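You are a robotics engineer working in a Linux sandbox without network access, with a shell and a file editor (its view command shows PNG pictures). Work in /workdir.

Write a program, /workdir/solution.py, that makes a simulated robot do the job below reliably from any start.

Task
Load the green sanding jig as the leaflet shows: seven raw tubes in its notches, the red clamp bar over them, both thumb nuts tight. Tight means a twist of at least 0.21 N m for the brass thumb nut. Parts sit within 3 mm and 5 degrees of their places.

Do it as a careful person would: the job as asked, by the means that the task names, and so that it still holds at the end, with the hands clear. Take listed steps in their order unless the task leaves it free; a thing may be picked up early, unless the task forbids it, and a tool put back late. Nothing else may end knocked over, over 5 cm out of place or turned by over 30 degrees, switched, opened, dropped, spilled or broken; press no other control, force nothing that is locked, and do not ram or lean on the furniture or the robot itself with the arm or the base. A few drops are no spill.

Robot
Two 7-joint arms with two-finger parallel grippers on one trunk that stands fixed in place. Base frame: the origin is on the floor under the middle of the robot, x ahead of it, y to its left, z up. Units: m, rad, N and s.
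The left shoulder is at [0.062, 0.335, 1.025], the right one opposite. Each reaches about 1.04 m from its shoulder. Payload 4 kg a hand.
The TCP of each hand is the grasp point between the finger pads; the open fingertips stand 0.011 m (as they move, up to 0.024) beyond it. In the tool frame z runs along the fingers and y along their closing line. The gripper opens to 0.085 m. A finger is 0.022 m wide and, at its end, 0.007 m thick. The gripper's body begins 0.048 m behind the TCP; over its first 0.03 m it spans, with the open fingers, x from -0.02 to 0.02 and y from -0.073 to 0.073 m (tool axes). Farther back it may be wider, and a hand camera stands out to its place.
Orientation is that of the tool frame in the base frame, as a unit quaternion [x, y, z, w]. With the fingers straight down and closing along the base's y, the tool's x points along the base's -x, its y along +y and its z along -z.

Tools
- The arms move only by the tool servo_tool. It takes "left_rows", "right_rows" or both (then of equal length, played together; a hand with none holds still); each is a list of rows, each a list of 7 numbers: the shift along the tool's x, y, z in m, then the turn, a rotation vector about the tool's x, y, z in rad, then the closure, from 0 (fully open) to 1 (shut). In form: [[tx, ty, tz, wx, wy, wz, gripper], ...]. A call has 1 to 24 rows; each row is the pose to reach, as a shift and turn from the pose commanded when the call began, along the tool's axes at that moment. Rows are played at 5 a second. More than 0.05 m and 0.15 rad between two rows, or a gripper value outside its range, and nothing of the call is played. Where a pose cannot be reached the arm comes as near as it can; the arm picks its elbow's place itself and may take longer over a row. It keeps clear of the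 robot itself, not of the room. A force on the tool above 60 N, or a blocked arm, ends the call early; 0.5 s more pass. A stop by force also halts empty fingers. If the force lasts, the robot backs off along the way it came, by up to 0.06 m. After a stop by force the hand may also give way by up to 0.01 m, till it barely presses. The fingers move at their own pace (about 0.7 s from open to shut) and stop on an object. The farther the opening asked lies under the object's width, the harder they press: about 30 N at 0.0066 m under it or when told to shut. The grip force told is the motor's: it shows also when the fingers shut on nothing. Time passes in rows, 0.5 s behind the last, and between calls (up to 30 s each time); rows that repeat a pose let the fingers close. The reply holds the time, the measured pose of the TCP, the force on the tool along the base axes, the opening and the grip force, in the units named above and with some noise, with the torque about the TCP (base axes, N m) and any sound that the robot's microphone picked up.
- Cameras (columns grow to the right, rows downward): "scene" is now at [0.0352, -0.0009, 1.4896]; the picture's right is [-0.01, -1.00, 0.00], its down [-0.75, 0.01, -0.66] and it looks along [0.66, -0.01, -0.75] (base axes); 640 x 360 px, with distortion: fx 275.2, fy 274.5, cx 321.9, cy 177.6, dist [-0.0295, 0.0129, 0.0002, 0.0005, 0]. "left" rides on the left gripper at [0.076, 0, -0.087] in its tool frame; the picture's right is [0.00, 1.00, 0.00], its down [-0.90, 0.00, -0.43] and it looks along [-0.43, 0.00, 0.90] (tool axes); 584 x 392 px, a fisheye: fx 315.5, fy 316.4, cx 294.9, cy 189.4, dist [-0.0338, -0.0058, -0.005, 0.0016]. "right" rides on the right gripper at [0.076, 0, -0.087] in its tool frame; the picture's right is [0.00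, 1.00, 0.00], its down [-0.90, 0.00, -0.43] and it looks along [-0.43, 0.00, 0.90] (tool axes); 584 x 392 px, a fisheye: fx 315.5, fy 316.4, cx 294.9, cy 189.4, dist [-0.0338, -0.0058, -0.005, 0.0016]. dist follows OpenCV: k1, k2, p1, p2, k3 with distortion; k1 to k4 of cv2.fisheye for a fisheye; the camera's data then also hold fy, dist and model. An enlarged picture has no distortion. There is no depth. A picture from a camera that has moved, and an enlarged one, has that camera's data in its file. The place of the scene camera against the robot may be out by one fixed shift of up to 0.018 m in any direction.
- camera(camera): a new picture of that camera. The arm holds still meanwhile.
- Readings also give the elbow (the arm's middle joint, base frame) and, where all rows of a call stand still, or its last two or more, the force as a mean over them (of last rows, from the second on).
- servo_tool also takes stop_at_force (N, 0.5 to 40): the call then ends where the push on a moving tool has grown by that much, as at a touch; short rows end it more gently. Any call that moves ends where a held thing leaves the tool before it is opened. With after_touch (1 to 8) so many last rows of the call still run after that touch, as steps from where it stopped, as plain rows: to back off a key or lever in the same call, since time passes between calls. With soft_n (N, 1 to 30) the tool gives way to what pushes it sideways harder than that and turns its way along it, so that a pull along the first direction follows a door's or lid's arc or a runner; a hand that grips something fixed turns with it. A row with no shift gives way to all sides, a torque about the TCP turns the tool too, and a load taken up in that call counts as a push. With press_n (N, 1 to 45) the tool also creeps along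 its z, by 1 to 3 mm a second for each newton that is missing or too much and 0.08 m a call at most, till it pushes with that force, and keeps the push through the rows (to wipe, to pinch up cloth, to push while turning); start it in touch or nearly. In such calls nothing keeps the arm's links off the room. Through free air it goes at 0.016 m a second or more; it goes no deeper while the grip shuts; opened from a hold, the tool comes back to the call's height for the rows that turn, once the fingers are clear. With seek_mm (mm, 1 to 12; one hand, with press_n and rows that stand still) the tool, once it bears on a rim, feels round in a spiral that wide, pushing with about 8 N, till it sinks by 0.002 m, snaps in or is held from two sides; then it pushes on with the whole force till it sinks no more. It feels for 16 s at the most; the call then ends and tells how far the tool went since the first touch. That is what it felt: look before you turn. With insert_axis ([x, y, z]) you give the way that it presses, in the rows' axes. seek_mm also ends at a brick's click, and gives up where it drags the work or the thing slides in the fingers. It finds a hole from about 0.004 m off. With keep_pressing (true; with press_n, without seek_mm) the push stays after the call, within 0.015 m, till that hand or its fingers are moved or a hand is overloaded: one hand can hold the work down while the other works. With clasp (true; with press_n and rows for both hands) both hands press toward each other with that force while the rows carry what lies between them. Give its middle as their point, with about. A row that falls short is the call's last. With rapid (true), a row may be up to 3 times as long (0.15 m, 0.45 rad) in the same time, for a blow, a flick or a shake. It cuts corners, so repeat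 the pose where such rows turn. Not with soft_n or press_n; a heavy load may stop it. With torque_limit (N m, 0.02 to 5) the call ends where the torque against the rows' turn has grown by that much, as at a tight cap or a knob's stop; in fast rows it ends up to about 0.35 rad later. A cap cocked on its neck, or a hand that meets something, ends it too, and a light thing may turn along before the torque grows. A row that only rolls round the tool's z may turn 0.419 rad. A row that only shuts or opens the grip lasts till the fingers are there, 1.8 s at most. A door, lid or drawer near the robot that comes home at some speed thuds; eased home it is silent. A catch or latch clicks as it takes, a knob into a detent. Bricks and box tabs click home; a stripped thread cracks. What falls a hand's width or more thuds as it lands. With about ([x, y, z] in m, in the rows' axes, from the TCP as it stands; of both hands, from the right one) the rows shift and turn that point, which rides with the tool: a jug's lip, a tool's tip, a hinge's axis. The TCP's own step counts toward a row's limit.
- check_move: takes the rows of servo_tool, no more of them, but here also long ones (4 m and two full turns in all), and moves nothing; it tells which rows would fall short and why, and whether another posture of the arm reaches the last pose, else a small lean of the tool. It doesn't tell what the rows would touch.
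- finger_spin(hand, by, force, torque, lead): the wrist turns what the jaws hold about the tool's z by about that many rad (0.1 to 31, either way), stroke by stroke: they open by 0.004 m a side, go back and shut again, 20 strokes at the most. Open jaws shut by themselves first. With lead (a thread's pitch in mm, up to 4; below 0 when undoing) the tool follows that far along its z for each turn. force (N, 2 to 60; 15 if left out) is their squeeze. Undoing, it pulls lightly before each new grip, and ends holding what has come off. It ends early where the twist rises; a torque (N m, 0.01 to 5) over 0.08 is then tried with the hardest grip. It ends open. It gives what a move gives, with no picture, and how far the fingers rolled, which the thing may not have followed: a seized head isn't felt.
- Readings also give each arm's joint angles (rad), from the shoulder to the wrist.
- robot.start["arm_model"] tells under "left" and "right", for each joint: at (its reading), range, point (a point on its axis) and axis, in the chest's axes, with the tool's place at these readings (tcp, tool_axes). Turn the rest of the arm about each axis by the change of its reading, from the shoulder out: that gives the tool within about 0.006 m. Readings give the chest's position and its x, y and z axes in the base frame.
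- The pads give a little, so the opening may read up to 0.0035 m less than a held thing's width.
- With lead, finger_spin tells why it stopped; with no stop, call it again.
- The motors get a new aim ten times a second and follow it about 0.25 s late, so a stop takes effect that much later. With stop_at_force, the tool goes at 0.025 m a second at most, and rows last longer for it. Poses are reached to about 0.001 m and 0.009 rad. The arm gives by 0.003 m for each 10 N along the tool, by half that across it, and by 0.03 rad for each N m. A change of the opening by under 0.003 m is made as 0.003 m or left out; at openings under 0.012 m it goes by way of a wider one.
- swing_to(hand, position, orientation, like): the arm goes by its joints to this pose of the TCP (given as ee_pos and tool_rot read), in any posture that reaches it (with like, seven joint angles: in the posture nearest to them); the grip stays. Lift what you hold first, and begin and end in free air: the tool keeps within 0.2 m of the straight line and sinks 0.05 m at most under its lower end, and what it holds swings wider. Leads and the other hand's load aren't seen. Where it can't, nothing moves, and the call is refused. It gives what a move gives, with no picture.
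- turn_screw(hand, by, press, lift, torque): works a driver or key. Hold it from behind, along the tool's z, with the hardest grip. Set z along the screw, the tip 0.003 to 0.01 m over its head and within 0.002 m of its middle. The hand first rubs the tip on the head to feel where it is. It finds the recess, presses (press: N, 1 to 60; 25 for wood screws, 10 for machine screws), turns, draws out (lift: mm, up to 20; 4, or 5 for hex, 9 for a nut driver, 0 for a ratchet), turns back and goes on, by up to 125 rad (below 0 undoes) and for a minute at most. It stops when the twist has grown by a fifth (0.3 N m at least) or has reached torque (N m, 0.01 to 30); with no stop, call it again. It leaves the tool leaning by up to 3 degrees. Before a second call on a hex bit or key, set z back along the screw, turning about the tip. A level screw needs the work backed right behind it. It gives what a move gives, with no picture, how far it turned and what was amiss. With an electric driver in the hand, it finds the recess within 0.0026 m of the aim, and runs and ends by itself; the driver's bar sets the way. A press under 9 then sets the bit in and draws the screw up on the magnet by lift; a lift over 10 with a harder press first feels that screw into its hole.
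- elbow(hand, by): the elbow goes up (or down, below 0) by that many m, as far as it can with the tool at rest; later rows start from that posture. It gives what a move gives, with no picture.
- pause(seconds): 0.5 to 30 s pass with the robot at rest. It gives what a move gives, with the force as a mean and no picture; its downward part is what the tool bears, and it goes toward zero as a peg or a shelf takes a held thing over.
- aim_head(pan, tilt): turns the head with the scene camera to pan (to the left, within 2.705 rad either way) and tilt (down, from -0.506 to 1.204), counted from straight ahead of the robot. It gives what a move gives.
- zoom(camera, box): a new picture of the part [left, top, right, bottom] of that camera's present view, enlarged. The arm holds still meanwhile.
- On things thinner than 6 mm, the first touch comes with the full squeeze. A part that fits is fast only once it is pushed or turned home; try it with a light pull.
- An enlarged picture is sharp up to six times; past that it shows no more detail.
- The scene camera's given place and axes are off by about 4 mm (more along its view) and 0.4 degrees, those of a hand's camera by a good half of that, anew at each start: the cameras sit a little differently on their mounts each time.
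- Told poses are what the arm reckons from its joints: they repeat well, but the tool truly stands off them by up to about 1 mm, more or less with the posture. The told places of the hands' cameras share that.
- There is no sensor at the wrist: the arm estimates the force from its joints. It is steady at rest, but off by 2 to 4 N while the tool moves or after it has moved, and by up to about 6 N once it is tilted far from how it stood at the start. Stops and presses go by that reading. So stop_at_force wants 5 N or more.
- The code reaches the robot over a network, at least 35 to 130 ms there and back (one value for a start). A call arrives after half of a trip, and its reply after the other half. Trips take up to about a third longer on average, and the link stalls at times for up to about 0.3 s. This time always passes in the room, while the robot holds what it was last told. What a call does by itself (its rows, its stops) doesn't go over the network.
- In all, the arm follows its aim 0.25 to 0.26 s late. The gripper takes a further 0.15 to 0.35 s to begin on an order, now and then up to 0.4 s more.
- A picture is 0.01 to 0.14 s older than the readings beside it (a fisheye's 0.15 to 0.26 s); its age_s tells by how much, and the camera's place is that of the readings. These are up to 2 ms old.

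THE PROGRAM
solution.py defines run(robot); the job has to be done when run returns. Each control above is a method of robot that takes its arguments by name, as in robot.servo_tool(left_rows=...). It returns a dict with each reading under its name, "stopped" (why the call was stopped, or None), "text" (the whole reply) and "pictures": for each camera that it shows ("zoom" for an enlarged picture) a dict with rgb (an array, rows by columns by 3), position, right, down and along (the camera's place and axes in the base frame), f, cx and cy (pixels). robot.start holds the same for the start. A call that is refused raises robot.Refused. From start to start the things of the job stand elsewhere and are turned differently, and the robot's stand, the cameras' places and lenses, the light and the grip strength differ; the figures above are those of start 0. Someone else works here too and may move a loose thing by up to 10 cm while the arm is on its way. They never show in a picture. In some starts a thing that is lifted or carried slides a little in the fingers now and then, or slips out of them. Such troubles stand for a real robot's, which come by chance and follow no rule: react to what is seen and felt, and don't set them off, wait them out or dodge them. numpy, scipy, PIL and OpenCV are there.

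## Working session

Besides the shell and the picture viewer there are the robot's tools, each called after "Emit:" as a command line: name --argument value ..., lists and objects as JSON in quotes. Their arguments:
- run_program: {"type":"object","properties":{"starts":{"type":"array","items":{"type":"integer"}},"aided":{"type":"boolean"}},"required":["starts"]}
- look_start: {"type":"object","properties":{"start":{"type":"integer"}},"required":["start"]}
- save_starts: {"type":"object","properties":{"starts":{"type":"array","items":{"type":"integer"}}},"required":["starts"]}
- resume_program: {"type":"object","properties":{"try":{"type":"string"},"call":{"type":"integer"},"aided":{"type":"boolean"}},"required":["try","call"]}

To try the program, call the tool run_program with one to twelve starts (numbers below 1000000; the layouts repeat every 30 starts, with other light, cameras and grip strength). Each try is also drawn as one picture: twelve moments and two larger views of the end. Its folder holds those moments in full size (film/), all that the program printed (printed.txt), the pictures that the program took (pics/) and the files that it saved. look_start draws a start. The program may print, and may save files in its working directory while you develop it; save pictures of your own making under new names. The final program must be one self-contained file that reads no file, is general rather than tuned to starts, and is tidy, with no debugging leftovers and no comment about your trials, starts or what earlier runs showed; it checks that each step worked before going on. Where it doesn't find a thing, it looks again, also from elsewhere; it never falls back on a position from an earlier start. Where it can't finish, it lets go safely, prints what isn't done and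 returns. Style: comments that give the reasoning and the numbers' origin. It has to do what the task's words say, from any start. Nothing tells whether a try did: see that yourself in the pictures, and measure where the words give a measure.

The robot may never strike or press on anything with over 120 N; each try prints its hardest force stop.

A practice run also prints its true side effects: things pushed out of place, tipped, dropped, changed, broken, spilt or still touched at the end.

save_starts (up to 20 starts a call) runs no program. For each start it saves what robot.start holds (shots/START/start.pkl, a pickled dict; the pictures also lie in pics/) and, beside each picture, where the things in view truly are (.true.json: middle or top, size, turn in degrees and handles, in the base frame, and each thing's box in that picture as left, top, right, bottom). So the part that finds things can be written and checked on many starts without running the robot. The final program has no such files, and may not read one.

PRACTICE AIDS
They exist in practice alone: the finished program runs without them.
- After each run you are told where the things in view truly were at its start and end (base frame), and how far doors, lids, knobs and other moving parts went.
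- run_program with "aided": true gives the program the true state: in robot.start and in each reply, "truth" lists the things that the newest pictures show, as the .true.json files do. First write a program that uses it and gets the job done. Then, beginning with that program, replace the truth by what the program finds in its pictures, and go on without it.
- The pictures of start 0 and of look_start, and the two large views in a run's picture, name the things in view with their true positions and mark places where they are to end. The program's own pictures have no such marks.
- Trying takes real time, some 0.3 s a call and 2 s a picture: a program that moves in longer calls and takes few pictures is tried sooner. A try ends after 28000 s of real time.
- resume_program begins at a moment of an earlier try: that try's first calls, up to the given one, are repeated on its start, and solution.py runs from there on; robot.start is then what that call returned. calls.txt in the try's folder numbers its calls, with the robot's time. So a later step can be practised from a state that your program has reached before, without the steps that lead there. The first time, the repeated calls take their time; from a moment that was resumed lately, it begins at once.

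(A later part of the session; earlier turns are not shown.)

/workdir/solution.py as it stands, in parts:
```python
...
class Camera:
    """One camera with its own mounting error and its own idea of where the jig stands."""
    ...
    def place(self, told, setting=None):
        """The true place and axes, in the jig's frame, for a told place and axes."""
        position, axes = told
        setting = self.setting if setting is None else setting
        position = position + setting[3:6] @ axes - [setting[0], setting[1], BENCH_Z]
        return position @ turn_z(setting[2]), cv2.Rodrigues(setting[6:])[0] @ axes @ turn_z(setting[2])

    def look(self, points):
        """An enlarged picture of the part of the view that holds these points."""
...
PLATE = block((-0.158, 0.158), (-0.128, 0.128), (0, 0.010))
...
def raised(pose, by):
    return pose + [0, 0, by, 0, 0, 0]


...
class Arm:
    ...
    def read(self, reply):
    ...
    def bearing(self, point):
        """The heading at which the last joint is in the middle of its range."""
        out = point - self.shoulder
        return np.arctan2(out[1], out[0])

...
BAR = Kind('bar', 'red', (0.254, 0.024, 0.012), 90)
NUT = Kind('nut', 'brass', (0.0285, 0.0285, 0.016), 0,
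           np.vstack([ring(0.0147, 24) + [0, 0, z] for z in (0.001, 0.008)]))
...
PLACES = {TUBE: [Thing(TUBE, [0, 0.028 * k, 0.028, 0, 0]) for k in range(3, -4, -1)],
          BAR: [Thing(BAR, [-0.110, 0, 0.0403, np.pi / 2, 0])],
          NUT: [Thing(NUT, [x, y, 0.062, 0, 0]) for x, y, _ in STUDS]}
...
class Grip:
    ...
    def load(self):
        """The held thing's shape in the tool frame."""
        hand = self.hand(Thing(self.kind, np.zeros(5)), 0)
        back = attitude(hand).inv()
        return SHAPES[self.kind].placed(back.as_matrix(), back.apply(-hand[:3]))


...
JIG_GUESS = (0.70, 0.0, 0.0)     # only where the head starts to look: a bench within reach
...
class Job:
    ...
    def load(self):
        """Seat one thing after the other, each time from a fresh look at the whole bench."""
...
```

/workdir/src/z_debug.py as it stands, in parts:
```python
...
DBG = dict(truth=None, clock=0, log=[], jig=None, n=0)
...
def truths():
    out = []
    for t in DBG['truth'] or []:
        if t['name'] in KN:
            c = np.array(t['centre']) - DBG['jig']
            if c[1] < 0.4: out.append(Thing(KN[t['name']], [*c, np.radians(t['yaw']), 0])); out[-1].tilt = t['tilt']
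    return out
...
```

Emit:
run_program --starts '[0,1]' --aided true

```text
start 0: the program ran to its end; ended at 945 s after 308 calls; force stops 0; side effects: none; picture: runs/018_start0/film.png
truly, at the start (base frame, m): raw tube middle [0.706, -0.374, 0.762], turned -2.0 degrees; raw tube middle [0.707, -0.343, 0.762], turned -2.0 degrees; raw tube middle [0.709, -0.312, 0.762], turned -2.0 degrees; raw tube middle [0.71, -0.281, 0.762], turned -2.0 degrees; raw tube middle [0.711, -0.25, 0.762], turned -2.0 degrees; raw tube middle [0.712, -0.219, 0.762], turned -2.0 degrees; raw tube middle [0.714, -0.188, 0.762], turned -2.0 degrees; red clamp bar middle [0.755, 0.157, 0.746], turned 2.0 degrees; brass thumb nut middle [0.584, 0.228, 0.748], turned -80.0 degrees; brass thumb nut middle [0.708, 0.257, 0.748], turned -104.0 degrees; long wooden cradle middle [0.71, -0.281, 0.751], turned -2.0 degrees
truly, at the end (base frame, m): raw tube middle [0.735, -0.106, 0.768], turned 0.0 degrees; raw tube middle [0.734, -0.077, 0.768], turned 0.0 degrees; raw tube middle [0.734, -0.05, 0.768], turned 0.0 degrees; raw tube middle [0.736, -0.022, 0.768], turned 0.0 degrees; raw tube middle [0.735, 0.006, 0.768], turned 0.0 degrees; raw tube middle [0.735, 0.035, 0.768], turned 0.0 degrees; raw tube middle [0.734, 0.062, 0.768], turned 0.0 degrees; red clamp bar middle [0.625, -0.022, 0.782], turned -90.0 degrees; brass thumb nut middle [0.625, 0.091, 0.794], turned 75.0 degrees; brass thumb nut middle [0.625, -0.135, 0.799], turned -133.0 degrees; long wooden cradle middle [0.71, -0.281, 0.751], turned -2.0 degrees
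 17.5 open 46 h -23 roll 0.0 -> nut[-110.   113.    62.   -22.5    0. ] roll 0.0 via 0
nut: the fingers do not hold it; looking again
[232] t 432 survey ctttttttbnn seated [2.8 2.7 2.  1.8 2.1 2.1 1.3 1. ] moved ['nut[-133.  185.    8.  -86.    0.]']
   located nut[-134.1  184.7    8.     0.     0. ] err [-1.1 -0.3 -0. ] h0 t0 -> ('[-0.2 -0.1  0. ] h0 t0', 'sup 0.90', 'p0')
   [237] left along 0 tilt 0.00 beyond 17.5 open 46 h -23 roll 0.0 -> nut[-110.   113.    62.   -22.5    0. ] roll 0.0 via 0
   [242] carried gap 28.8 expected-true [-1.  0.  0.] h0 t0
      [243] stopped: stopped in row 14 (left hand): the force on the tool changed by as much as was asked; the commanded pose now lies on the row's line, as far along as t
   put expected-true [ 0.  0. -0.] h0 t0
[249] t 461 survey ctttttttbnn seated [2.9 2.  2.6 2.1 1.7 2.4 2.2 1.2 1.7] moved ['nut[-110.  113.   62.  -87.    0.]']
   located nut[-29.6 278.1   8.    0.    0. ] err [-2.6 -0.9 -0. ] h0 t0 -> ('[-0.9 -0.4 -0. ] h0 t0', 'sup 0.79', 'p0')
   [255] left along 0 tilt 0.15 beyond 19.5 open 46 h -0 roll 0.0 -> nut[-110. -113.   62.  -45.    0.] roll 0.0 via 0
   [261] carried gap 28.0 expected-true [ 0.  0. -1.] h0 t1
   put expected-true [ 0.  0. -0.] h0 t0
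[268] t 498 survey ctttttttbnn seated [2.1 2.9 2.1 1.9 2.1 2.2 1.4 1.2 1.8 1.7] moved ['nut[-110. -113.   62. -149.    0.]']
   spin left 12.566 None [-0.1  0.1  0.1 -3.5 -0.   0. ]
   spin left 12.566 None [-0.1  0.1  0.1 -3.5 -0.   0. ]
   spin left 8.866 None [-0.1  0.1  0.1 -3.  -0.   0. ]
   spin right 0.681 the twist at the wrist rose to the torque asked for [-0.1 -0.1  0.1  0.7  0.   0. ]
   spin left 6.946 the twist at the wrist rose to the torque asked for [-0.1  0.1  0.1 -0.5 -0.  -0. ]
   spin right 9.425 None [-0.1 -0.1  0.1 -2.8 -0.  -0. ]
   spin right 0.035 the twist at the wrist rose to the torque asked for [-0.1 -0.1  0.1  0.   0.  -0. ]
   spin left 0.035 the twist at the wrist rose to the torque asked for [-0.1  0.1  0.1 -0.6 -0.  -0. ]
   spin right 0.785 the twist at the wrist rose to the torque asked for [-0.1 -0.1  0.1 -0.5 -0.  -0. ]
end t 945 real 869 ['tube[ -0. -84.  28.   0.   0.]', 'tube[ -1. -55.  28.   0.   0.]', 'tube[ -1. -28.  28.   0.   0.]', 'tube[ 1.  0. 28.  0.  0.]', 'tube[-0. 28. 28.  0.  0.]', 'tube[-0. 57. 28.  0.  0.]', 'tube[-1. 84. 28.  0.  0.]', 'bar[-110.    0.   42.  -90.    0.]', 'nut[-110.  113.   54.   75.    0.]', 'nut[-110. -113.   59. -133.    0.]', 'cradle[ -25. -259.   11.   -2.    0.]']

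start 1: the program ran to its end; ended at 923 s after 276 calls; force stops 0; side effects: none; picture: runs/018_start1/film.png
truly, at the start (base frame, m): raw tube middle [0.661, -0.327, 0.762], turned -3.0 degrees; raw tube middle [0.663, -0.296, 0.762], turned -3.0 degrees; raw tube middle [0.664, -0.265, 0.762], turned -3.0 degrees; raw tube middle [0.665, -0.234, 0.762], turned -3.0 degrees; raw tube middle [0.61, 0.1, 0.758], turned -96.0 degrees; raw tube middle [0.668, -0.172, 0.762], turned -3.0 degrees; raw tube middle [0.669, -0.141, 0.762], turned -3.0 degrees; red clamp bar middle [0.66, 0.195, 0.746], turned -179.0 degrees; brass thumb nut middle [0.593, 0.355, 0.748], turned 20.0 degrees; brass thumb nut middle [0.528, 0.277, 0.748], turned 109.0 degrees; long wooden cradle middle [0.665, -0.234, 0.751], turned -3.0 degrees
truly, at the end (base frame, m): raw tube middle [0.686, -0.056, 0.768], turned 0.0 degrees; raw tube middle [0.685, -0.028, 0.768], turned 0.0 degrees; raw tube middle [0.686, 0.0, 0.768], turned 0.0 degrees; raw tube middle [0.685, 0.028, 0.768], turned 0.0 degrees; raw tube middle [0.684, 0.112, 0.768], turned 0.0 degrees; raw tube middle [0.685, 0.057, 0.768], turned 0.0 degrees; raw tube middle [0.685, 0.085, 0.768], turned 0.0 degrees; red clamp bar middle [0.574, 0.029, 0.782], turned 90.0 degrees; brass thumb nut middle [0.575, -0.085, 0.797], turned 85.0 degrees; brass thumb nut middle [0.575, 0.141, 0.794], turned -66.0 degrees; long wooden cradle middle [0.665, -0.234, 0.751], turned -3.0 degrees
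topped in row 14 (left hand): the force on the tool changed by as much as was asked; the commanded pose now lies on the row's line, as far along as t
   put expected-true [ 0.  0. -0.] h0 t0
[198] t 364 survey ctttttttbnn seated [1.  1.3 0.8 0.7 1.3 0.9 0.7 1.  1.1] moved ['nut[-110.  113.   62.   85.    0.]']
   located nut[-93.2 326.2   8.    0.    0. ] err [-1.2 -0.8 -0. ] h0 t0 -> ('[-1. -1.  0.] h0 t0', 'sup 0.80', 'p0')
   [203] left along 0 tilt -0.45 beyond 21.5 open 46 h -90 roll 0.0 -> nut[-110. -113.   62.   45.    0.] roll 0.0 via 0
nut: the fingers do not hold it; looking again
[215] t 398 survey ctttttttbnn seated [0.8 1.2 0.9 0.5 1.9 0.7 0.5 1.  1.1] moved ['nut[-167.  297.    8.   26.    0.]']
   located nut[-167.8  296.6    8.     0.     0. ] err [-0.8 -0.4 -0. ] h0 t0 -> ('[-1.1 -1.2  0. ] h0 t0', 'sup 0.89', 'p0')
   [220] left along 0 tilt 0.15 beyond 21.5 open 46 h 0 roll 0.1 -> nut[-110. -113.   62.  -45.    0.] roll 0.0 via 0
   [226] carried gap 29.2 expected-true [ 0. -1.  1.] h0 t6
      [227] stopped: stopped in row 15 (left hand): the force on the tool changed by as much as was asked; the commanded pose now lies on the row's line, as far along as t
   put expected-true [ 0.  0. -0.] h0 t0
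[233] t 431 survey ctttttttbnn seated [0.7 1.2 0.8 0.8 0.8 0.8 1.2 0.9 1.1 1.4] moved ['nut[-110. -113.   62.  -24.    0.]']
   spin left 12.933 None [-0.1  0.1  0.1 -3.9  0.   0. ]
   spin left 12.392 None [-0.1  0.1  0.1 -3.7 -0.  -0. ]
   spin left 8.674 None [-0.1  0.1  0.1 -2.9 -0.  -0. ]
   spin right 10.786 None [-0.1 -0.1  0.1 -0.9 -0.  -0. ]
   spin right 0.332 the twist at the wrist rose to the torque asked for [-0.1 -0.1  0.1 -1.2 -0.  -0. ]
   spin left 5.794 the twist at the wrist rose to the torque asked for [-0.1  0.1  0.1 -2.5  0.   0. ]
   spin right 9.076 the twist at the wrist rose to the torque asked for [-0.1 -0.1  0.1 -1.6 -0.  -0. ]
   spin left 0.035 the twist at the wrist rose to the torque asked for [-0.1  0.1  0.1 -0.4  0.  -0. ]
   spin right 3.822 the twist at the wrist rose to the torque asked for [-0.1 -0.1  0.1 -0.4 -0.   0. ]
end t 923 real 886 ['tube[  1. -84.  28.   0.   0.]', 'tube[  0. -56.  28.   0.   0.]', 'tube[  1. -28.  28.   0.   0.]', 'tube[ 0.  0. 28.  0.  0.]', 'tube[-1. 84. 28.  0.  0.]', 'tube[ 0. 29. 28.  0.  0.]', 'tube[ 0. 57. 28.  0.  0.]', 'bar[-111.    1.   42.   90.    0.]', 'nut[-110. -113.   57.   85.    0.]', 'nut[-110.  113.   54.  -66.    0.]', 'cradle[ -20. -262.   11.   -3.    0.]']
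```

```bash
cd /workdir && cut -c1-200 runs/018_start0/printed.txt | grep -v "stopped in row" | head -70
```

```text
jig [735. -22. 740.] [-12.5 -13.2  -3.1] [ 0.6  0.5 -0.4] [ 0.7  0.3 -1.1] t 63
[41] t 63 survey ctttttttbnn seated [] moved []
   located tube[ -21.1 -166.2   22.1   -2.4    0. ] err [-0.1 -0.2  0.1] h-8 t0 -> ('[ 0.4 -0.2  0.1] h-6 t0', 'sup 0.69', 'p0')
   [46] right along 0 tilt 0.45 beyond 17.5 open 19 h -2 roll 0.0 -> tube[ 0. 84. 28.  0.  0.] roll 0.0 via 0
   [50] carried gap 12.5 expected-true [ 1.   0.  -0.3] h0 t0
   put expected-true [ 1.  0. -0.] h0 t0
[58] t 96 survey ctttttttbnn seated [1.] moved ['tube[-1. 84. 28.  0.  0.]']
   located tube[ -22.5 -197.4   22.1   -2.4    0. ] err [ 0.5 -0.4  0.1] h-6 t0 -> ('[1.7 0.1 0.1] h-5 t0', 'sup 0.67', 'p0')
   [63] right along 0 tilt 0.30 beyond 17.5 open 19 h -2 roll 0.0 -> tube[ 0. 56. 28.  0.  0.] roll 0.0 via 0
   [67] carried gap 12.5 expected-true [0.  1.  0.7] h0 t0
   put expected-true [ 0. -0. -0.] h0 t0
[75] t 128 survey ctttttttbnn seated [1.5 1.5] moved ['tube[-0. 56. 28.  0.  0.]']
   located tube[ -23.6 -228.7   22.1   -2.3    0. ] err [ 0.4 -0.7  0.1] h-6 t0 -> ('[ 1.2 -0.4  0.1] h-3 t0', 'sup 0.69', 'p0')
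   [80] right along 0 tilt 0.30 beyond 17.5 open 19 h -2 roll 0.0 -> tube[ 0. 28. 28.  0.  0.] roll 0.0 via 0
   [84] carried gap 12.5 expected-true [ 1.  -0.  -0.3] h0 t1
   put expected-true [ 0. -0. -0.] h0 t0
[92] t 161 survey ctttttttbnn seated [2.1 2.1 2. ] moved ['tube[-0. 28. 28.  0.  0.]']
   located tube[ -25.6 -259.6   22.1   -2.3    0. ] err [-0.6 -0.6  0.1] h-5 t0 -> ('[ 1.  -0.5  0. ] h-2 t0', 'sup 0.67', 'p-0')
   [97] right along 0 tilt 0.30 beyond 17.5 open 19 h -2 roll 0.0 -> tube[ 0.  0. 28.  0.  0.] roll 0.0 via 0
   [101] carried gap 12.5 expected-true [ 1.   1.  -0.3] h0 t0
   put expected-true [ 0. -0. -0.] h0 t0
[109] t 194 survey ctttttttbnn seated [2.1 1.5 2.1 1. ] moved ['tube[-0.  0. 28.  0.  0.]']
   located tube[ -26.7 -290.9   22.1   -2.2    0. ] err [-0.7 -0.9  0.1] h-4 t0 -> ('[ 0.6 -0.4  0. ] h-4 t0', 'sup 0.67', 'p-0')
   [114] right along 0 tilt 0.15 beyond 17.5 open 19 h -2 roll 0.0 -> tube[  0. -28.  28.  -0.   0.] roll 0.0 via 0
   [118] carried gap 12.5 expected-true [ 2.   0.  -0.3] h0 t0
   put expected-true [ 1.  0. -0.] h0 t0
[126] t 227 survey ctttttttbnn seated [2.1 2.1 2.1 1.8 2. ] moved ['tube[ -1. -28.  28.   0.   0.]']
   located tube[ -28.6 -322.    22.1   -2.3    0. ] err [-0.6 -1.   0.1] h-5 t0 -> ('[ 1.6 -0.4  0. ] h-3 t0', 'sup 0.70', 'p-0')
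   [131] right along 0 tilt 0.15 beyond 17.5 open 19 h -2 roll 0.0 -> tube[  0. -56.  28.  -0.   0.] roll 0.0 via 0
   [135] carried gap 12.5 expected-true [ 2.  -0.  -0.3] h0 t0
   put expected-true [ 1. -1. -0.] h0 t0
[143] t 259 survey ctttttttbnn seated [2.4 2.1 2.2 2.1 1.7 2.1] moved ['tube[ -1. -55.  28.   0.   0.]']
   located tube[ -29.7 -353.4   22.1   -2.1    0. ] err [-0.7 -1.4  0.1] h-1 t0 -> ('[ 0.8 -0.7  0.1] h-0 t0', 'sup 0.70', 'p0')
   [148] right along 0 tilt 0.15 beyond 17.5 open 31 h -2 roll 0.0 -> tube[  0. -84.  28.  -0.   0.] roll 0.0 via 0
   [152] carried gap 12.5 expected-true [ 1.  -0.  -0.3] h-0 t0
   put expected-true [ 0. -0. -0.] h-0 t0
[160] t 291 survey ctttttttbnn seated [2.  1.9 2.1 2.2 2.  1.7 2.1] moved ['tube[ -0. -84.  28.   0.   0.]']
   located bar[ 20.2 179.2   6.    2.5   0. ] err [0.2 0.2 0. ] h8 t0 -> ('[-0.6 -0.2  0. ] h7 t0', 'sup 0.92', 'p0')
   [165] left along -17 tilt 0.00 beyond 19.5 open 42 h 2 roll 0.0 -> bar[-110.     0.    40.3  -90.    -0. ] roll 0.0 via 0
   [171] carried gap 23.9 expected-true [ 0. -0. -1.] h0 t0
   put expected-true [ 0.  -0.   0.3] h0 t0
[179] t 329 survey ctttttttbnn seated [2.6 1.9 2.  2.  2.5 1.6 0.9] moved ['bar[-110.    0.   40.  -90.    0.]']
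   located bar[-110.7   -0.1   40.3  -90.1   -0. ] err [-0.7 -0.1  0.3] h-2 t0 -> ('[-0.1 -0.1  0.3] h-3 t0', 'sup 0.92', 'p0')
   [185] left along 0 tilt 0.00 beyond 19.5 open 42 h -90 roll 0.0 -> bar[-30. 170.   6.  -0.   0.] roll 0.0 via 0
   [189] carried gap 23.9 expected-true [-1.  0. -1.] h0 t0
   put expected-true [-1.  0. -0.] h0 t0
[198] t 371 survey ctttttttbnn seated [2.4 2.2 2.1 2.2 2.1 1.9 1.9] moved ['bar[-29. 170.   6.   0.   0.]']
   located bar[-28.8 170.7   6.    0.    0. ] err [0.2 0.7 0. ] h1 t0 -> ('[-0.1  0.2  0. ] h1 t0', 'sup 0.68', 'p0')
   [203] left along 0 tilt 0.00 beyond 19.5 open 42 h 0 roll 0.0 -> bar[-110.     0.    40.3  -90.    -0. ] roll 0.0 via 0
   [209] carried gap 23.9 expected-true [ 0. -0.  0.] h0 t0
   put expected-true [ 0.  -0.   0.3] h0 t0
[217] t 408 survey ctttttttbnn seated [2.7 2.9 1.8 1.9 2.1 2.3 2.2 1. ] moved ['bar[-110.    0.   40.  -90.    0.]']
   located nut[-152.5  249.2    8.     0.     0. ] err [-1.5 -0.8 -0. ] h0 t0 -> ('[-0.4 -0.6 -0. ] h0 t0', 'sup 0.89', 'p0')
   [222] left along 0 tilt 0.00 beyond 17.5 open 46 h -23 roll 0.0 -> nut[-110.   113.    62.   -22.5    0. ] roll 0.0 via 0
nut: the fingers do not hold it; looking again
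[232] t 432 survey ctttttttbnn seated [2.8 2.7 2.  1.8 2.1 2.1 1.3 1. ] moved ['nut[-133.  185.    8.  -86.    0.]']
   located nut[-134.1  184.7    8.     0.     0. ] err [-1.1 -0.3 -0. ] h0 t0 -> ('[-0.2 -0.1  0. ] h0 t0', 'sup 0.90', 'p0')
   [237] left along 0 tilt 0.00 beyond 17.5 open 46 h -23 roll 0.0 -> nut[-110.   113.    62.   -22.5    0. ] roll 0.0 via 0
   [242] carried gap 28.8 expected-true [-1.  0.  0.] h0 t0
   put expected-true [ 0.  0. -0.] h0 t0
[249] t 461 survey ctttttttbnn seated [2.9 2.  2.6 2.1 1.7 2.4 2.2 1.2 1.7] moved ['nut[-110.  113.   62.  -87.    0.]']
   located nut[-29.6 278.1   8.    0.    0. ] err [-2.6 -0.9 -0. ] h0 t0 -> ('[-0.9 -0.4 -0. ] h0 t0', 'sup 0.79', 'p0')
   [255] left along 0 tilt 0.15 beyond 19.5 open 46 h -0 roll 0.0 -> nut[-110. -113.   62.  -45.    0.] roll 0.0 via 0
   [261] carried gap 28.0 expected-true [ 0.  0. -1.] h0 t1
   put expected-true [ 0.  0. -0.] h0 t0
[268] t 498 survey ctttttttbnn seated [2.1 2.9 2.1 1.9 2.1 2.2 1.4 1.2 1.8 1.7] moved ['nut[-110. -113.   62. -149.    0.]']
   spin left 12.566 None [-0.1  0.1  0.1 -3.5 -0.   0. ]
   spin left 12.566 None [-0.1  0.1  0.1 -3.5 -0.   0. ]
   spin left 8.866 None [-0.1  0.1  0.1 -3.  -0.   0. ]
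   spin right 0.681 the twist at the wrist rose to the torque asked for [-0.1 -0.1  0.1  0.7  0.   0. ]
```

```bash
cd /workdir && cut -c1-200 runs/018_start1/printed.txt | grep -v "stopped in row" | head -50; tail -45 runs/018_start0/calls.txt | cut -c1-220
```

```text
jig [685.  28. 740.] [ 8.3  2.9 -6. ] [-0.7  0.4 -2.4] [-0.7 -0.3  0.7] t 63
[41] t 63 survey ctttttttbnn seated [] moved []
   located tube[-73.   83.2  16.4  83.5   0. ] err [ 2.  11.2 -1.6] h-9 t1 -> ('[-0.  -1.7 -1.7] h0 t1', 'sup 0.87', 'p0')
   [47] left along -80 tilt 0.00 beyond 21.5 open 31 h -96 roll 0.0 -> tube[ 0. 84. 28. -0.  0.] roll 0.0 via 0
   [52] carried gap 12.2 expected-true [ 1.   0.  -2.3] h-0 t0
   put expected-true [ 1.  0. -0.] h-0 t0
[60] t 100 survey ctttttttbnn seated [1.2] moved ['tube[-1. 84. 28.  0.  0.]']
   located tube[ -16.2 -169.3   22.    -2.6   -0. ] err [-0.2 -0.3  0. ] h8 t0 -> ('[ 0.2 -0.   0.1] h7 t0', 'sup 0.70', 'p0')
   [65] right along 0 tilt 0.30 beyond 17.5 open 19 h -3 roll 0.0 -> tube[ 0. 56. 28.  0.  0.] roll 0.0 via 0
   [69] carried gap 12.2 expected-true [ 1.  -0.   1.7] h0 t1
   put expected-true [ 0. -0. -0.] h0 t0
[77] t 134 survey ctttttttbnn seated [1.5 0.9] moved ['tube[ 0. 56. 28.  0.  0.]']
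   located tube[ -17.4 -200.3   22.    -2.5   -0. ] err [-0.4 -0.3  0. ] h9 t0 -> ('[-0.   0.4  0.1] h5 t0', 'sup 0.70', 'p0')
   [82] right along 0 tilt 0.15 beyond 17.5 open 31 h -3 roll 0.0 -> tube[ 0. 28. 28. -0.  0.] roll 0.0 via 0
   [86] carried gap 12.2 expected-true [ 1.   0.  -0.3] h0 t0
   put expected-true [ 0.  0. -0.] h0 t0
[94] t 167 survey ctttttttbnn seated [1.4 0.8 0.9] moved ['tube[ 0. 28. 28.  0.  0.]']
   located tube[ -20.6 -262.6   22.    -2.5   -0. ] err [-0.6 -0.6  0. ] h9 t0 -> ('[0.4 0.1 0.1] h11 t0', 'sup 0.70', 'p0')
   [99] right along 0 tilt 0.15 beyond 17.5 open 19 h -2 roll 0.0 -> tube[ 0.  0. 28.  0.  0.] roll 0.0 via 0
   [103] carried gap 12.2 expected-true [0.  0.  0.7] h0 t0
   put expected-true [ 0.  0. -0.] h0 t0
[111] t 200 survey ctttttttbnn seated [1.5 0.9 1.1 0.4] moved ['tube[ 0.  0. 28.  0.  0.]']
   located tube[ -22.4 -293.7   22.    -2.4   -0. ] err [-1.4 -0.7  0. ] h10 t0 -> ('[-0.2 -0.4  0.1] h13 t0', 'sup 0.70', 'p0')
   [116] right along 0 tilt 0.15 beyond 17.5 open 19 h -2 roll 0.0 -> tube[  0. -28.  28.  -0.   0.] roll 0.0 via 0
   [120] carried gap 12.2 expected-true [0.  0.  0.7] h-0 t0
   put expected-true [-1.  0. -0.] h-0 t0
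[128] t 233 survey ctttttttbnn seated [1.  0.8 1.2 0.9 0.7] moved ['tube[  1. -28.  28.   0.   0.]']
   located tube[ -23.3 -324.8   22.1   -2.4   -0. ] err [-1.3 -0.8  0.1] h10 t0 -> ('[-0.4  0.2  0.1] h10 t0', 'sup 0.70', 'p0')
   [133] right along -20 tilt 0.00 beyond 17.5 open 19 h -2 roll 0.0 -> tube[  0. -56.  28.   0.   0.] roll 0.0 via 0
   [137] carried gap 12.2 expected-true [ 1.  -0.  -0.3] h0 t0
   put expected-true [ 0.  0. -0.] h0 t0
[145] t 266 survey ctttttttbnn seated [1.2 0.8 0.8 1.3 1.2 1. ] moved ['tube[  0. -56.  28.   0.   0.]']
   located tube[ -25.  -357.6   22.    -2.4   -0. ] err [-1.  -2.6  0. ] h10 t0 -> ('[ 0.1 -0.5  0.1] h15 t0', 'sup 0.79', 'p0')
   [150] right along 0 tilt 0.00 beyond 17.5 open 31 h -2 roll 0.0 -> tube[  0. -84.  28.   0.   0.] roll 0.0 via 0
   [154] carried gap 12.2 expected-true [1.  0.  0.7] h0 t0
   put expected-true [-1.  0. -0.] h0 t0
[162] t 298 survey ctttttttbnn seated [0.5 1.  0.9 1.1 0.8 0.8 1. ] moved ['tube[  1. -84.  28.   0.   0.]']
   located bar[-25.  167.5   6.    1.    0. ] err [-0.   0.5  0. ] h1 t0 -> ('[-1.2 -0.5  0. ] h0 t0', 'sup 0.92', 'p0')
   [167] left along 0 tilt 0.00 beyond 19.5 open 35 h 1 roll 0.0 -> bar[-110.     0.    40.3  -90.    -0. ] roll 0.0 via 0
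   [173] carried gap 24.1 expected-true [1. 0. 0.] h0 t0
   put expected-true [ 0.   0.  -0.7] h0 t0
[181] t 335 survey ctttttttbnn seated [0.9 1.2 0.6 1.  1.4 0.5 1.  0.9] moved ['bar[-110.    0.   41.   90.    0.]']
   located nut[-157.6  248.8    8.     0.     0. ] err [-0.6 -0.2 -0. ] h0 t0 -> ('[-0.7 -0.7  0. ] h0 t0', 'sup 0.89', 'p0')
   [186] left along 0 tilt 0.00 beyond 17.5 open 46 h -0 roll 0.0 -> nut[-110.   113.    62.   -22.5    0. ] roll 0.0 via 0
   [191] carried gap 27.9 expected-true [-1. -1.  0.] h0 t0
   put expected-true [ 0.  0. -0.] h0 t0
[198] t 364 survey ctttttttbnn seated [1.  1.3 0.8 0.7 1.3 0.9 0.7 1.  1.1] moved ['nut[-110.  113.   62.   85.    0.]']
   located nut[-93.2 326.2   8.    0.    0. ] err [-1.2 -0.8 -0. ] h0 t0 -> ('[-1. -1.  0.] h0 t0', 'sup 0.80', 'p0')
   [203] left along 0 tilt -0.45 beyond 21.5 open 46 h -90 roll 0.0 -> nut[-110. -113.   62.   45.    0.] roll 0.0 via 0
nut: the fingers do not hold it; looking again
264 492.7 s servo_tool
265 495.4 s servo_tool
266 497.8 s servo_tool
267 497.9 s zoom
268 498.0 s zoom
269 502.6 s servo_tool
270 505.1 s servo_tool
271 567.6 s finger_spin
272 639.4 s finger_spin
273 703.0 s finger_spin
274 704.6 s servo_tool
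275 708.4 s servo_tool
276 711.9 s servo_tool
277 714.3 s servo_tool
278 717.3 s servo_tool
279 719.9 s servo_tool
280 734.6 s finger_spin
281 736.1 s servo_tool
282 738.7 s servo_tool
283 740.9 s servo_tool
284 744.2 s servo_tool
285 746.8 s servo_tool
286 789.7 s finger_spin
287 791.2 s servo_tool
288 793.6 s servo_tool
289 796.0 s servo_tool
290 799.0 s servo_tool
291 801.5 s servo_tool
292 864.4 s finger_spin
293 886.4 s finger_spin
294 888.0 s servo_tool
295 890.3 s servo_tool
296 892.5 s servo_tool
297 895.9 s servo_tool
298 898.5 s servo_tool
299 910.7 s finger_spin
300 912.3 s servo_tool
301 914.7 s servo_tool
302 917.1 s servo_tool
303 920.1 s servo_tool
304 922.9 s servo_tool
305 938.1 s finger_spin
306 939.7 s servo_tool
307 943.0 s servo_tool
308 945.2 s servo_tool
```

```bash
cd /workdir && ls runs/018_start0/pics | wc -l && ls runs/018_start0/pics | head -5
cat > mkres.py <<'E'
import sys,pickle,glob,numpy as np
run,body=sys.argv[1:3]
D=pickle.load(open(f'runs/{run}/views.pkl','rb'))
cal={d['cam']:(d['setting'].tolist(),None if d['grey'] is None else d['grey'].tolist()) for d in D['log']}
s=int(run.split('start')[1])%30
st=pickle.load(open(f'shots/{s}/start.pkl','rb'))
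code=''.join(open(f).read() for f in sorted(glob.glob('src/[a-k]_*.py')))+f'''
def run(robot):
    start=dict(robot.pause(seconds=0.5))
    start['arm_model']={st['arm_model']!r}
    start['pictures']={{n:robot.camera(camera=n)['pictures'][n] for n in ('left','right','scene')}}
    robot.start=start
    job=Job(robot); job.head=Camera(robot,'scene',start['pictures']['scene'],JIG_GUESS)
    for c in [job.head]+[a.eye for a in job.arms]:
        c.setting,c.grey=map(np.array,{cal!r}[c.name])
    DBG['jig']=np.array({D['jig'].tolist()!r})
    go(job)
'''+open(body).read()+open('src/z_debug.py').read()
open('solution.py','w').write(code)
E
cat > tmp/e1.py <<'E'
def state():
    return ' '.join('%s z%.0f yaw%.0f t%s' % (t.kind.name, t.centre[2]*1000, np.degrees(t.heading), t.tilt) for t in sorted(truths(), key=lambda t: -t.centre[1]) if t.kind in (NUT, BAR))
def go(job):
    total = [0, 0]
    def spin(i, by, torque):
        arm = job.arms[i]; place = PLACES[NUT][i]
        pose = np.r_[place.centre[:2], 0.062 - total[i] / 2 / np.pi * 0.00125 + 0.019, arm.bearing(place.centre), 0, 0]
        arm.go(arm.gate, raised(pose, 0.04), gap=0.045)
        arm.go(pose, step=0.005, stop_at_force=10)
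        rolled, stopped = 0, False
        while not stopped and rolled < by - 0.3:
            reply = arm.read(job.robot.finger_spin(hand=arm.side, by=min(31, by - rolled), torque=torque, lead=1.25))
            rolled += abs(reply['fingers rolled']); stopped = reply['stopped']
            if not total[0] + total[1] or stopped and i: print(reply['text'][:500].replace('\n', ' | '))
        total[i] += rolled
        z = arm.pose[2] * 1000; f = arm.force
        arm.go(raised(arm.pose, 0.04), gap=0.045, step=0.015)
        arm.go(raised(pose, 0.04), arm.gate)
        job.head.look(PLATE)
        print(arm.side, 'tq', torque, 'rolled %.2f total %.2f' % (rolled, total[i]), bool(stopped), 'z %.1f' % z, state(), 't %.0f' % DBG['clock'])
        return stopped
    job.head.look(PLATE); print(state())
    spin(0, 33, 0.3); spin(1, 33, 0.3)
    n = 0
    for k in range(16):
        n = n + 1 if spin(k % 2, 1.5, 0.3) else 0
        if n == 4: break
    spin(0, 1.5, 0.45); spin(1, 1.5, 0.45)
E
python3 mkres.py 018_start0 tmp/e1.py && python3 -m py_compile solution.py
```

```text
144
000_left.json
000_left.png
000_right.json
000_right.png
000_scene.json
```

Emit:
resume_program --try "018_start0" --call 268 --aided true

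```text
start 0: the program ran to its end; ended at 1229 s after 143 calls; force stops 0; side effects: none; picture: runs/019_start0/film.png
truly, at the start (base frame, m): raw tube middle [0.706, -0.374, 0.762], turned -2.0 degrees; raw tube middle [0.707, -0.343, 0.762], turned -2.0 degrees; raw tube middle [0.709, -0.312, 0.762], turned -2.0 degrees; raw tube middle [0.71, -0.281, 0.762], turned -2.0 degrees; raw tube middle [0.711, -0.25, 0.762], turned -2.0 degrees; raw tube middle [0.712, -0.219, 0.762], turned -2.0 degrees; raw tube middle [0.714, -0.188, 0.762], turned -2.0 degrees; red clamp bar middle [0.755, 0.157, 0.746], turned 2.0 degrees; brass thumb nut middle [0.584, 0.228, 0.748], turned -80.0 degrees; brass thumb nut middle [0.708, 0.257, 0.748], turned -104.0 degrees; long wooden cradle middle [0.71, -0.281, 0.751], turned -2.0 degrees
truly, at the end (base frame, m): raw tube middle [0.735, -0.106, 0.768], turned 0.0 degrees; raw tube middle [0.734, -0.077, 0.768], turned 0.0 degrees; raw tube middle [0.734, -0.05, 0.768], turned 0.0 degrees; raw tube middle [0.736, -0.022, 0.768], turned 0.0 degrees; raw tube middle [0.735, 0.006, 0.768], turned 0.0 degrees; raw tube middle [0.735, 0.034, 0.768], turned 0.0 degrees; raw tube middle [0.734, 0.062, 0.768], turned 0.0 degrees; red clamp bar middle [0.625, -0.022, 0.78], turned -90.0 degrees; brass thumb nut middle [0.625, 0.091, 0.794], turned -84.0 degrees; brass thumb nut middle [0.625, -0.135, 0.794], turned -106.0 degrees; long wooden cradle middle [0.71, -0.281, 0.751], turned -2.0 degrees
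0 t0 bar z40 yaw-90 t0 nut z54 yaw-104 t0 t 1014
right tq 0.3 rolled 1.50 total 39.74 False z 73.9 nut z54 yaw-80 t0 bar z40 yaw-90 t0 nut z54 yaw-104 t0 t 1034
left tq 0.3 rolled 1.50 total 39.20 False z 73.2 nut z54 yaw-83 t0 bar z40 yaw-90 t0 nut z54 yaw-104 t0 t 1069
right tq 0.3 rolled 1.50 total 41.24 False z 72.8 nut z54 yaw-83 t0 bar z40 yaw-90 t0 nut z54 yaw-105 t0 t 1090
left tq 0.3 rolled 1.50 total 40.70 False z 73.2 nut z54 yaw-84 t0 bar z40 yaw-90 t0 nut z54 yaw-105 t0 t 1110
clock: 1127.2 | left_ee_pos: [0.4953, 0.1585, 0.9198] | left_tool_rot: [0.999, -0.001, 0.049, 0.0] | left_force: [-0.1, -3.2, -0.5] | left_mean force: [-0.06, -3.22, -0.43] | left_moment: [0.75, -0.21, 0.07] | left_finger_gap: 0.0435 | left_grasp_force: 0.1 | left_joint angles: [0.403, 0.442, 0.007, 1.726, 0.044, 0.883, -0.421] | left_elbow: [0.2278, 0.2639, 1.405] | right_ee_pos: [0.625, -0.1347, 0.8132] | right_tool_rot: [1.0, -0.006, -0.002, 0.0] | right_force: [-0.4, -1.6, 0.1] | right_mean force: [-0.67, -1.57, 0.14
right tq 0.3 rolled 0.31 total 41.56 True z 73.2 nut z54 yaw-84 t0 bar z40 yaw-90 t0 nut z54 yaw-105 t0 t 1132
left tq 0.3 rolled 0.19 total 40.89 True z 73.1 nut z54 yaw-84 t0 bar z40 yaw-90 t0 nut z54 yaw-105 t0 t 1153
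clock: 1181.5 | left_ee_pos: [0.4956, 0.1585, 0.9204] | left_tool_rot: [0.999, 0.003, 0.049, 0.002] | left_force: [-0.3, -1.5, 0.2] | left_mean force: [-0.33, -1.53, 0.2] | left_moment: [0.41, -0.14, 0.03] | left_finger_gap: 0.0463 | left_grasp_force: 0.0 | left_joint angles: [0.4, 0.442, 0.005, 1.726, 0.042, 0.883, -0.424] | left_elbow: [0.2279, 0.2649, 1.4049] | right_ee_pos: [0.6256, -0.135, 0.8115] | right_tool_rot: [0.859, -0.511, 0.0, -0.001] | right_force: [-0.3, -0.6, -0.4] | right_mean force: [-0.4, -0.57, -0.4]
right tq 0.3 rolled 1.34 total 42.90 True z 71.5 nut z54 yaw-84 t0 bar z40 yaw-90 t0 nut z54 yaw-105 t0 t 1188
left tq 0.45 rolled 1.50 total 42.39 False z 72.5 nut z54 yaw-84 t0 bar z40 yaw-90 t0 nut z54 yaw-105 t0 t 1208
right tq 0.45 rolled 1.50 total 44.40 False z 71.9 nut z54 yaw-84 t0 bar z40 yaw-90 t0 nut z54 yaw-106 t0 t 1229
end t 1229 real 797 ['tube[ -0. -84.  28.   0.   0.]', 'tube[ -1. -55.  28.   0.   0.]', 'tube[ -1. -28.  28.   0.   0.]', 'tube[ 1.  0. 28.  0.  0.]', 'tube[-0. 28. 28.  0.  0.]', 'tube[-0. 56. 28.  0.  0.]', 'tube[-1. 84. 28.  0.  0.]', 'bar[-110.    0.   40.  -90.    0.]', 'nut[-110.  113.   54.  -84.    0.]', 'nut[-110. -113.   54. -106.    0.]', 'cradle[ -25. -259.   11.   -2.    0.]']
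```

```bash
cd /workdir && grep -v "^clock" runs/019_start0/printed.txt | cut -c1-170
```

```text
nut z62 yaw-87 t0 bar z40 yaw-90 t0 nut z62 yaw-149 t0
left tq 0.3 rolled 33.00 total 33.00 False z 76.5 nut z55 yaw179 t0 bar z40 yaw-90 t0 nut z62 yaw-149 t0 t 667
right tq 0.3 rolled 33.00 total 33.00 False z 76.1 nut z55 yaw179 t0 bar z40 yaw-90 t0 nut z55 yaw123 t0 t 832
left tq 0.3 rolled 1.50 total 34.51 False z 74.2 nut z55 yaw93 t0 bar z40 yaw-90 t0 nut z55 yaw123 t0 t 851
right tq 0.3 rolled 1.50 total 34.50 False z 74.5 nut z55 yaw93 t0 bar z40 yaw-90 t0 nut z55 yaw37 t0 t 871
left tq 0.3 rolled 1.50 total 36.01 False z 73.8 nut z55 yaw7 t0 bar z40 yaw-90 t0 nut z55 yaw37 t0 t 890
right tq 0.3 rolled 1.50 total 36.01 False z 74.0 nut z55 yaw7 t0 bar z40 yaw-90 t0 nut z55 yaw-49 t0 t 910
left tq 0.3 rolled 1.50 total 37.51 False z 73.3 nut z54 yaw-79 t0 bar z41 yaw-90 t0 nut z55 yaw-49 t0 t 929
right tq 0.3 rolled 0.73 total 36.74 True z 73.8 nut z54 yaw-79 t0 bar z40 yaw-90 t0 nut z54 yaw-100 t0 t 952
left tq 0.3 rolled 0.16 total 37.66 True z 74.2 nut z54 yaw-76 t0 bar z40 yaw-90 t0 nut z54 yaw-100 t0 t 973
right tq 0.3 rolled 1.50 total 38.24 False z 73.7 nut z54 yaw-76 t0 bar z40 yaw-90 t0 nut z54 yaw-104 t0 t 993
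left tq 0.3 rolled 0.04 total 37.70 True z 74.0 nut z54 yaw-80 t0 bar z40 yaw-90 t0 nut z54 yaw-104 t0 t 1014
right tq 0.3 rolled 1.50 total 39.74 False z 73.9 nut z54 yaw-80 t0 bar z40 yaw-90 t0 nut z54 yaw-104 t0 t 1034
left tq 0.3 rolled 1.50 total 39.20 False z 73.2 nut z54 yaw-83 t0 bar z40 yaw-90 t0 nut z54 yaw-104 t0 t 1069
right tq 0.3 rolled 1.50 total 41.24 False z 72.8 nut z54 yaw-83 t0 bar z40 yaw-90 t0 nut z54 yaw-105 t0 t 1090
left tq 0.3 rolled 1.50 total 40.70 False z 73.2 nut z54 yaw-84 t0 bar z40 yaw-90 t0 nut z54 yaw-105 t0 t 1110
right tq 0.3 rolled 0.31 total 41.56 True z 73.2 nut z54 yaw-84 t0 bar z40 yaw-90 t0 nut z54 yaw-105 t0 t 1132
left tq 0.3 rolled 0.19 total 40.89 True z 73.1 nut z54 yaw-84 t0 bar z40 yaw-90 t0 nut z54 yaw-105 t0 t 1153
right tq 0.3 rolled 1.34 total 42.90 True z 71.5 nut z54 yaw-84 t0 bar z40 yaw-90 t0 nut z54 yaw-105 t0 t 1188
left tq 0.45 rolled 1.50 total 42.39 False z 72.5 nut z54 yaw-84 t0 bar z40 yaw-90 t0 nut z54 yaw-105 t0 t 1208
right tq 0.45 rolled 1.50 total 44.40 False z 71.9 nut z54 yaw-84 t0 bar z40 yaw-90 t0 nut z54 yaw-106 t0 t 1229
end t 1229 real 797 ['tube[ -0. -84.  28.   0.   0.]', 'tube[ -1. -55.  28.   0.   0.]', 'tube[ -1. -28.  28.   0.   0.]', 'tube[ 1.  0. 28.  0.  0.]', 'tube[-0. 28. 28. 
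```

```bash
cd /workdir && grep -n finger_spin runs/019_start0/calls.txt | head -30; sed -n '325,345p' runs/019_start0/calls.txt; grep "^clock" runs/019_start0/printed.txt | head -1 | cut -c1-100
```

```text
276:276 569.5 s finger_spin
277:277 629.1 s finger_spin
278:278 660.1 s finger_spin
285:285 736.1 s finger_spin
286:286 795.5 s finger_spin
287:287 825.1 s finger_spin
294:294 844.3 s finger_spin
301:301 863.7 s finger_spin
308:308 883.4 s finger_spin
315:315 902.7 s finger_spin
322:322 922.2 s finger_spin
329:329 948.0 s finger_spin
335:335 969.2 s finger_spin
341:341 986.1 s finger_spin
348:348 1009.8 s finger_spin
354:354 1026.6 s finger_spin
361:361 1064.3 s finger_spin
367:367 1082.6 s finger_spin
374:374 1102.6 s finger_spin
381:381 1127.2 s finger_spin
387:387 1149.1 s finger_spin
393:393 1181.5 s finger_spin
400:400 1201.3 s finger_spin
407:407 1221.7 s finger_spin
325 929.2 s servo_tool
326 929.2 s zoom
327 931.4 s servo_tool
328 934.0 s servo_tool
329 948.0 s finger_spin
330 949.5 s servo_tool
331 952.1 s servo_tool
332 952.2 s zoom
333 954.4 s servo_tool
334 956.9 s servo_tool
335 969.2 s finger_spin
336 970.8 s servo_tool
337 973.1 s servo_tool
338 973.2 s zoom
339 975.4 s servo_tool
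340 978.0 s servo_tool
341 986.1 s finger_spin
342 987.6 s servo_tool
343 990.4 s servo_tool
344 993.0 s servo_tool
345 993.0 s zoom
clock: 569.5 | left_ee_pos: [0.6255, 0.0907, 0.8194] | left_tool_rot: [0.204, 0.979, 0.004, -0.005] 
```

```bash
cd /workdir && cp runs/018_start0/views.pkl /tmp/v18.pkl && cat > tmp/e2.py <<'E'
def yaw(i):
    t = sorted([t for t in truths() if t.kind is NUT], key=lambda t: -t.centre[1])
    return ' '.join('%.0f' % np.degrees(u.heading) for u in t)
def go(job):
    for i in (0, 1):
        arm = job.arms[i]; place = PLACES[NUT][i]
        pose = np.r_[place.centre[:2], 0.0545 + 0.017, arm.bearing(place.centre) + 0.5, 0, 0]
        arm.go(arm.gate, raised(pose, 0.04), gap=0.045)
        arm.go(pose, step=0.005, stop_at_force=10)
        still = lambda c: [[0, 0, 0, 0, 0, 0, c]] * 4
        def row(rows, **k):
            r = arm.read(job.robot.servo_tool(**{arm.side + '_rows': rows}, **k))
            print(arm.side, 'h %.1f' % np.degrees(arm.pose[3] - pose[3]), 'Mz', r[arm.side + '_moment'][2], 'F', r[arm.side + '_force'], 'gap', r[arm.side + '_finger_gap'], r[arm.side + '_grasp_force'], 'yaw', yaw(i), (r['stopped'] or '')[:90])
            return r
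        r = row(still(arm.closure))
        if not i: print([k for k in r if k.startswith('left')])
        row(still(arm.closure))
        row([[0, 0, 0, 0, 0, 0, 1]]); row(still(1))
        if i == 0:
            for k in range(12):
                r = row([[0, 0, 0, 0, 0, 0.03, 1]] * 5)
        else:
            for lim in (0.1, 0.1, 0.1, 0.1):
                row([[0, 0, 0, 0, 0, 0.02 * k, 1] for k in range(1, 21)], torque_limit=lim); row(still(1))
        row([[0, 0, 0, 0, 0, 0, arm.closure]]); row(still(arm.closure))
        arm.go(raised(arm.pose, 0.04), gap=0.045, step=0.015)
        arm.go(raised(pose, 0.04), arm.gate)
E
python3 mkres.py 018_start0 tmp/e2.py && python3 -m py_compile solution.py
```

```text
(no output)
```

Emit:
resume_program --try "019_start0" --call 332 --aided true

```text
start 0: the program ran to its end; ended at 1018 s after 44 calls; force stops 0; side effects: none; picture: runs/020_start0/film.png
truly, at the start (base frame, m): raw tube middle [0.706, -0.374, 0.762], turned -2.0 degrees; raw tube middle [0.707, -0.343, 0.762], turned -2.0 degrees; raw tube middle [0.709, -0.312, 0.762], turned -2.0 degrees; raw tube middle [0.71, -0.281, 0.762], turned -2.0 degrees; raw tube middle [0.711, -0.25, 0.762], turned -2.0 degrees; raw tube middle [0.712, -0.219, 0.762], turned -2.0 degrees; raw tube middle [0.714, -0.188, 0.762], turned -2.0 degrees; red clamp bar middle [0.755, 0.157, 0.746], turned 2.0 degrees; brass thumb nut middle [0.584, 0.228, 0.748], turned -80.0 degrees; brass thumb nut middle [0.708, 0.257, 0.748], turned -104.0 degrees; long wooden cradle middle [0.71, -0.281, 0.751], turned -2.0 degrees
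truly, at the end (base frame, m): raw tube middle [0.735, -0.106, 0.768], turned 0.0 degrees; raw tube middle [0.734, -0.077, 0.768], turned 0.0 degrees; raw tube middle [0.734, -0.05, 0.768], turned 0.0 degrees; raw tube middle [0.736, -0.022, 0.768], turned 0.0 degrees; raw tube middle [0.735, 0.006, 0.768], turned 0.0 degrees; raw tube middle [0.735, 0.034, 0.768], turned 0.0 degrees; raw tube middle [0.734, 0.062, 0.768], turned 0.0 degrees; red clamp bar middle [0.625, -0.022, 0.78], turned -90.0 degrees; brass thumb nut middle [0.625, 0.091, 0.794], turned -84.0 degrees; brass thumb nut middle [0.625, -0.135, 0.794], turned -100.0 degrees; long wooden cradle middle [0.71, -0.281, 0.751], turned -2.0 degrees
7 yaw -83 -100 
left h -20.7 Mz 0.25 F [0.2, -5.1, -0.8] gap 0.0284 30.1 yaw -84 -100 
left h -20.7 Mz -0.15 F [-0.2, -3.1, -1.8] gap 0.0452 0.1 yaw -84 -100 
left h -20.7 Mz -0.15 F [-0.1, -3.1, -1.9] gap 0.0452 0.0 yaw -84 -100 
right h 0.2 Mz -0.05 F [0.1, -0.5, 0.6] gap 0.0461 0.0 yaw -84 -100 
right h 0.2 Mz -0.05 F [0.0, -0.6, 0.6] gap 0.0461 0.0 yaw -84 -100 
right h 0.2 Mz -0.11 F [0.0, -0.1, 0.4] gap 0.0288 29.4 yaw -84 -100 
right h 0.2 Mz -0.23 F [0.4, -0.2, 0.4] gap 0.0288 29.6 yaw -84 -100 
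      [33] stopped: stopped in row 2 (right hand): the torque grew by the amount asked; the commanded pose is now the measured one
right h -0.1 Mz 0.0 F [-1.0, -0.4, 0.4] gap 0.0288 29.6 yaw -84 -100 stopped in row 2 (right hand): the torque grew by the amount asked; the commanded pose is 
right h -0.0 Mz -0.21 F [-1.0, -0.5, 0.6] gap 0.0288 29.8 yaw -84 -100 
      [35] stopped: stopped in row 2 (right hand): the torque grew by the amount asked; the commanded pose is now the measured one
right h -0.4 Mz -0.11 F [-0.4, -0.3, 0.2] gap 0.0288 30.0 yaw -84 -100 stopped in row 2 (right hand): the torque grew by the amount asked; the commanded pose is 
right h -0.3 Mz 0.09 F [-0.3, -0.1, 0.2] gap 0.0288 29.7 yaw -84 -100 
      [37] stopped: stopped in row 2 (right hand): the torque grew by the amount asked; the commanded pose is now the measured one
right h -0.7 Mz -0.21 F [-0.1, -1.1, -0.1] gap 0.0288 30.1 yaw -84 -100 stopped in row 2 (right hand): the torque grew by the amount asked; the commanded pose is 
right h -0.3 Mz -0.16 F [-0.2, -1.3, -0.2] gap 0.0288 29.9 yaw -84 -100 
      [39] stopped: stopped in row 2 (right hand): the torque grew by the amount asked; the commanded pose is now the measured one
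right h -0.8 Mz -0.2 F [0.5, -0.6, -0.5] gap 0.0288 29.7 yaw -84 -100 stopped in row 2 (right hand): the torque grew by the amount asked; the commanded pose is 
right h -0.4 Mz 0.16 F [0.1, -0.7, -0.5] gap 0.0288 30.0 yaw -84 -100 
right h -0.3 Mz 0.04 F [0.5, -0.6, -0.6] gap 0.0456 0.1 yaw -84 -100 
right h -0.3 Mz 0.04 F [0.4, -0.6, -0.6] gap 0.0456 0.1 yaw -84 -100 
end t 1018 real 116 ['tube[ -0. -84.  28.   0.   0.]', 'tube[ -1. -55.  28.   0.   0.]', 'tube[ -1. -28.  28.   0.   0.]', 'tube[ 1.  0. 28.  0.  0.]', 'tube[-0. 28. 28.  0.  0.]', 'tube[-0. 56. 28.  0.  0.]', 'tube[-1. 84. 28.  0.  0.]', 'bar[-110.    0.   40.  -90.    0.]', 'nut[-110.  113.   54.  -84.    0.]', 'nut[-110. -113.   54. -100.    0.]', 'cradle[ -25. -259.   11.   -2.    0.]']
```

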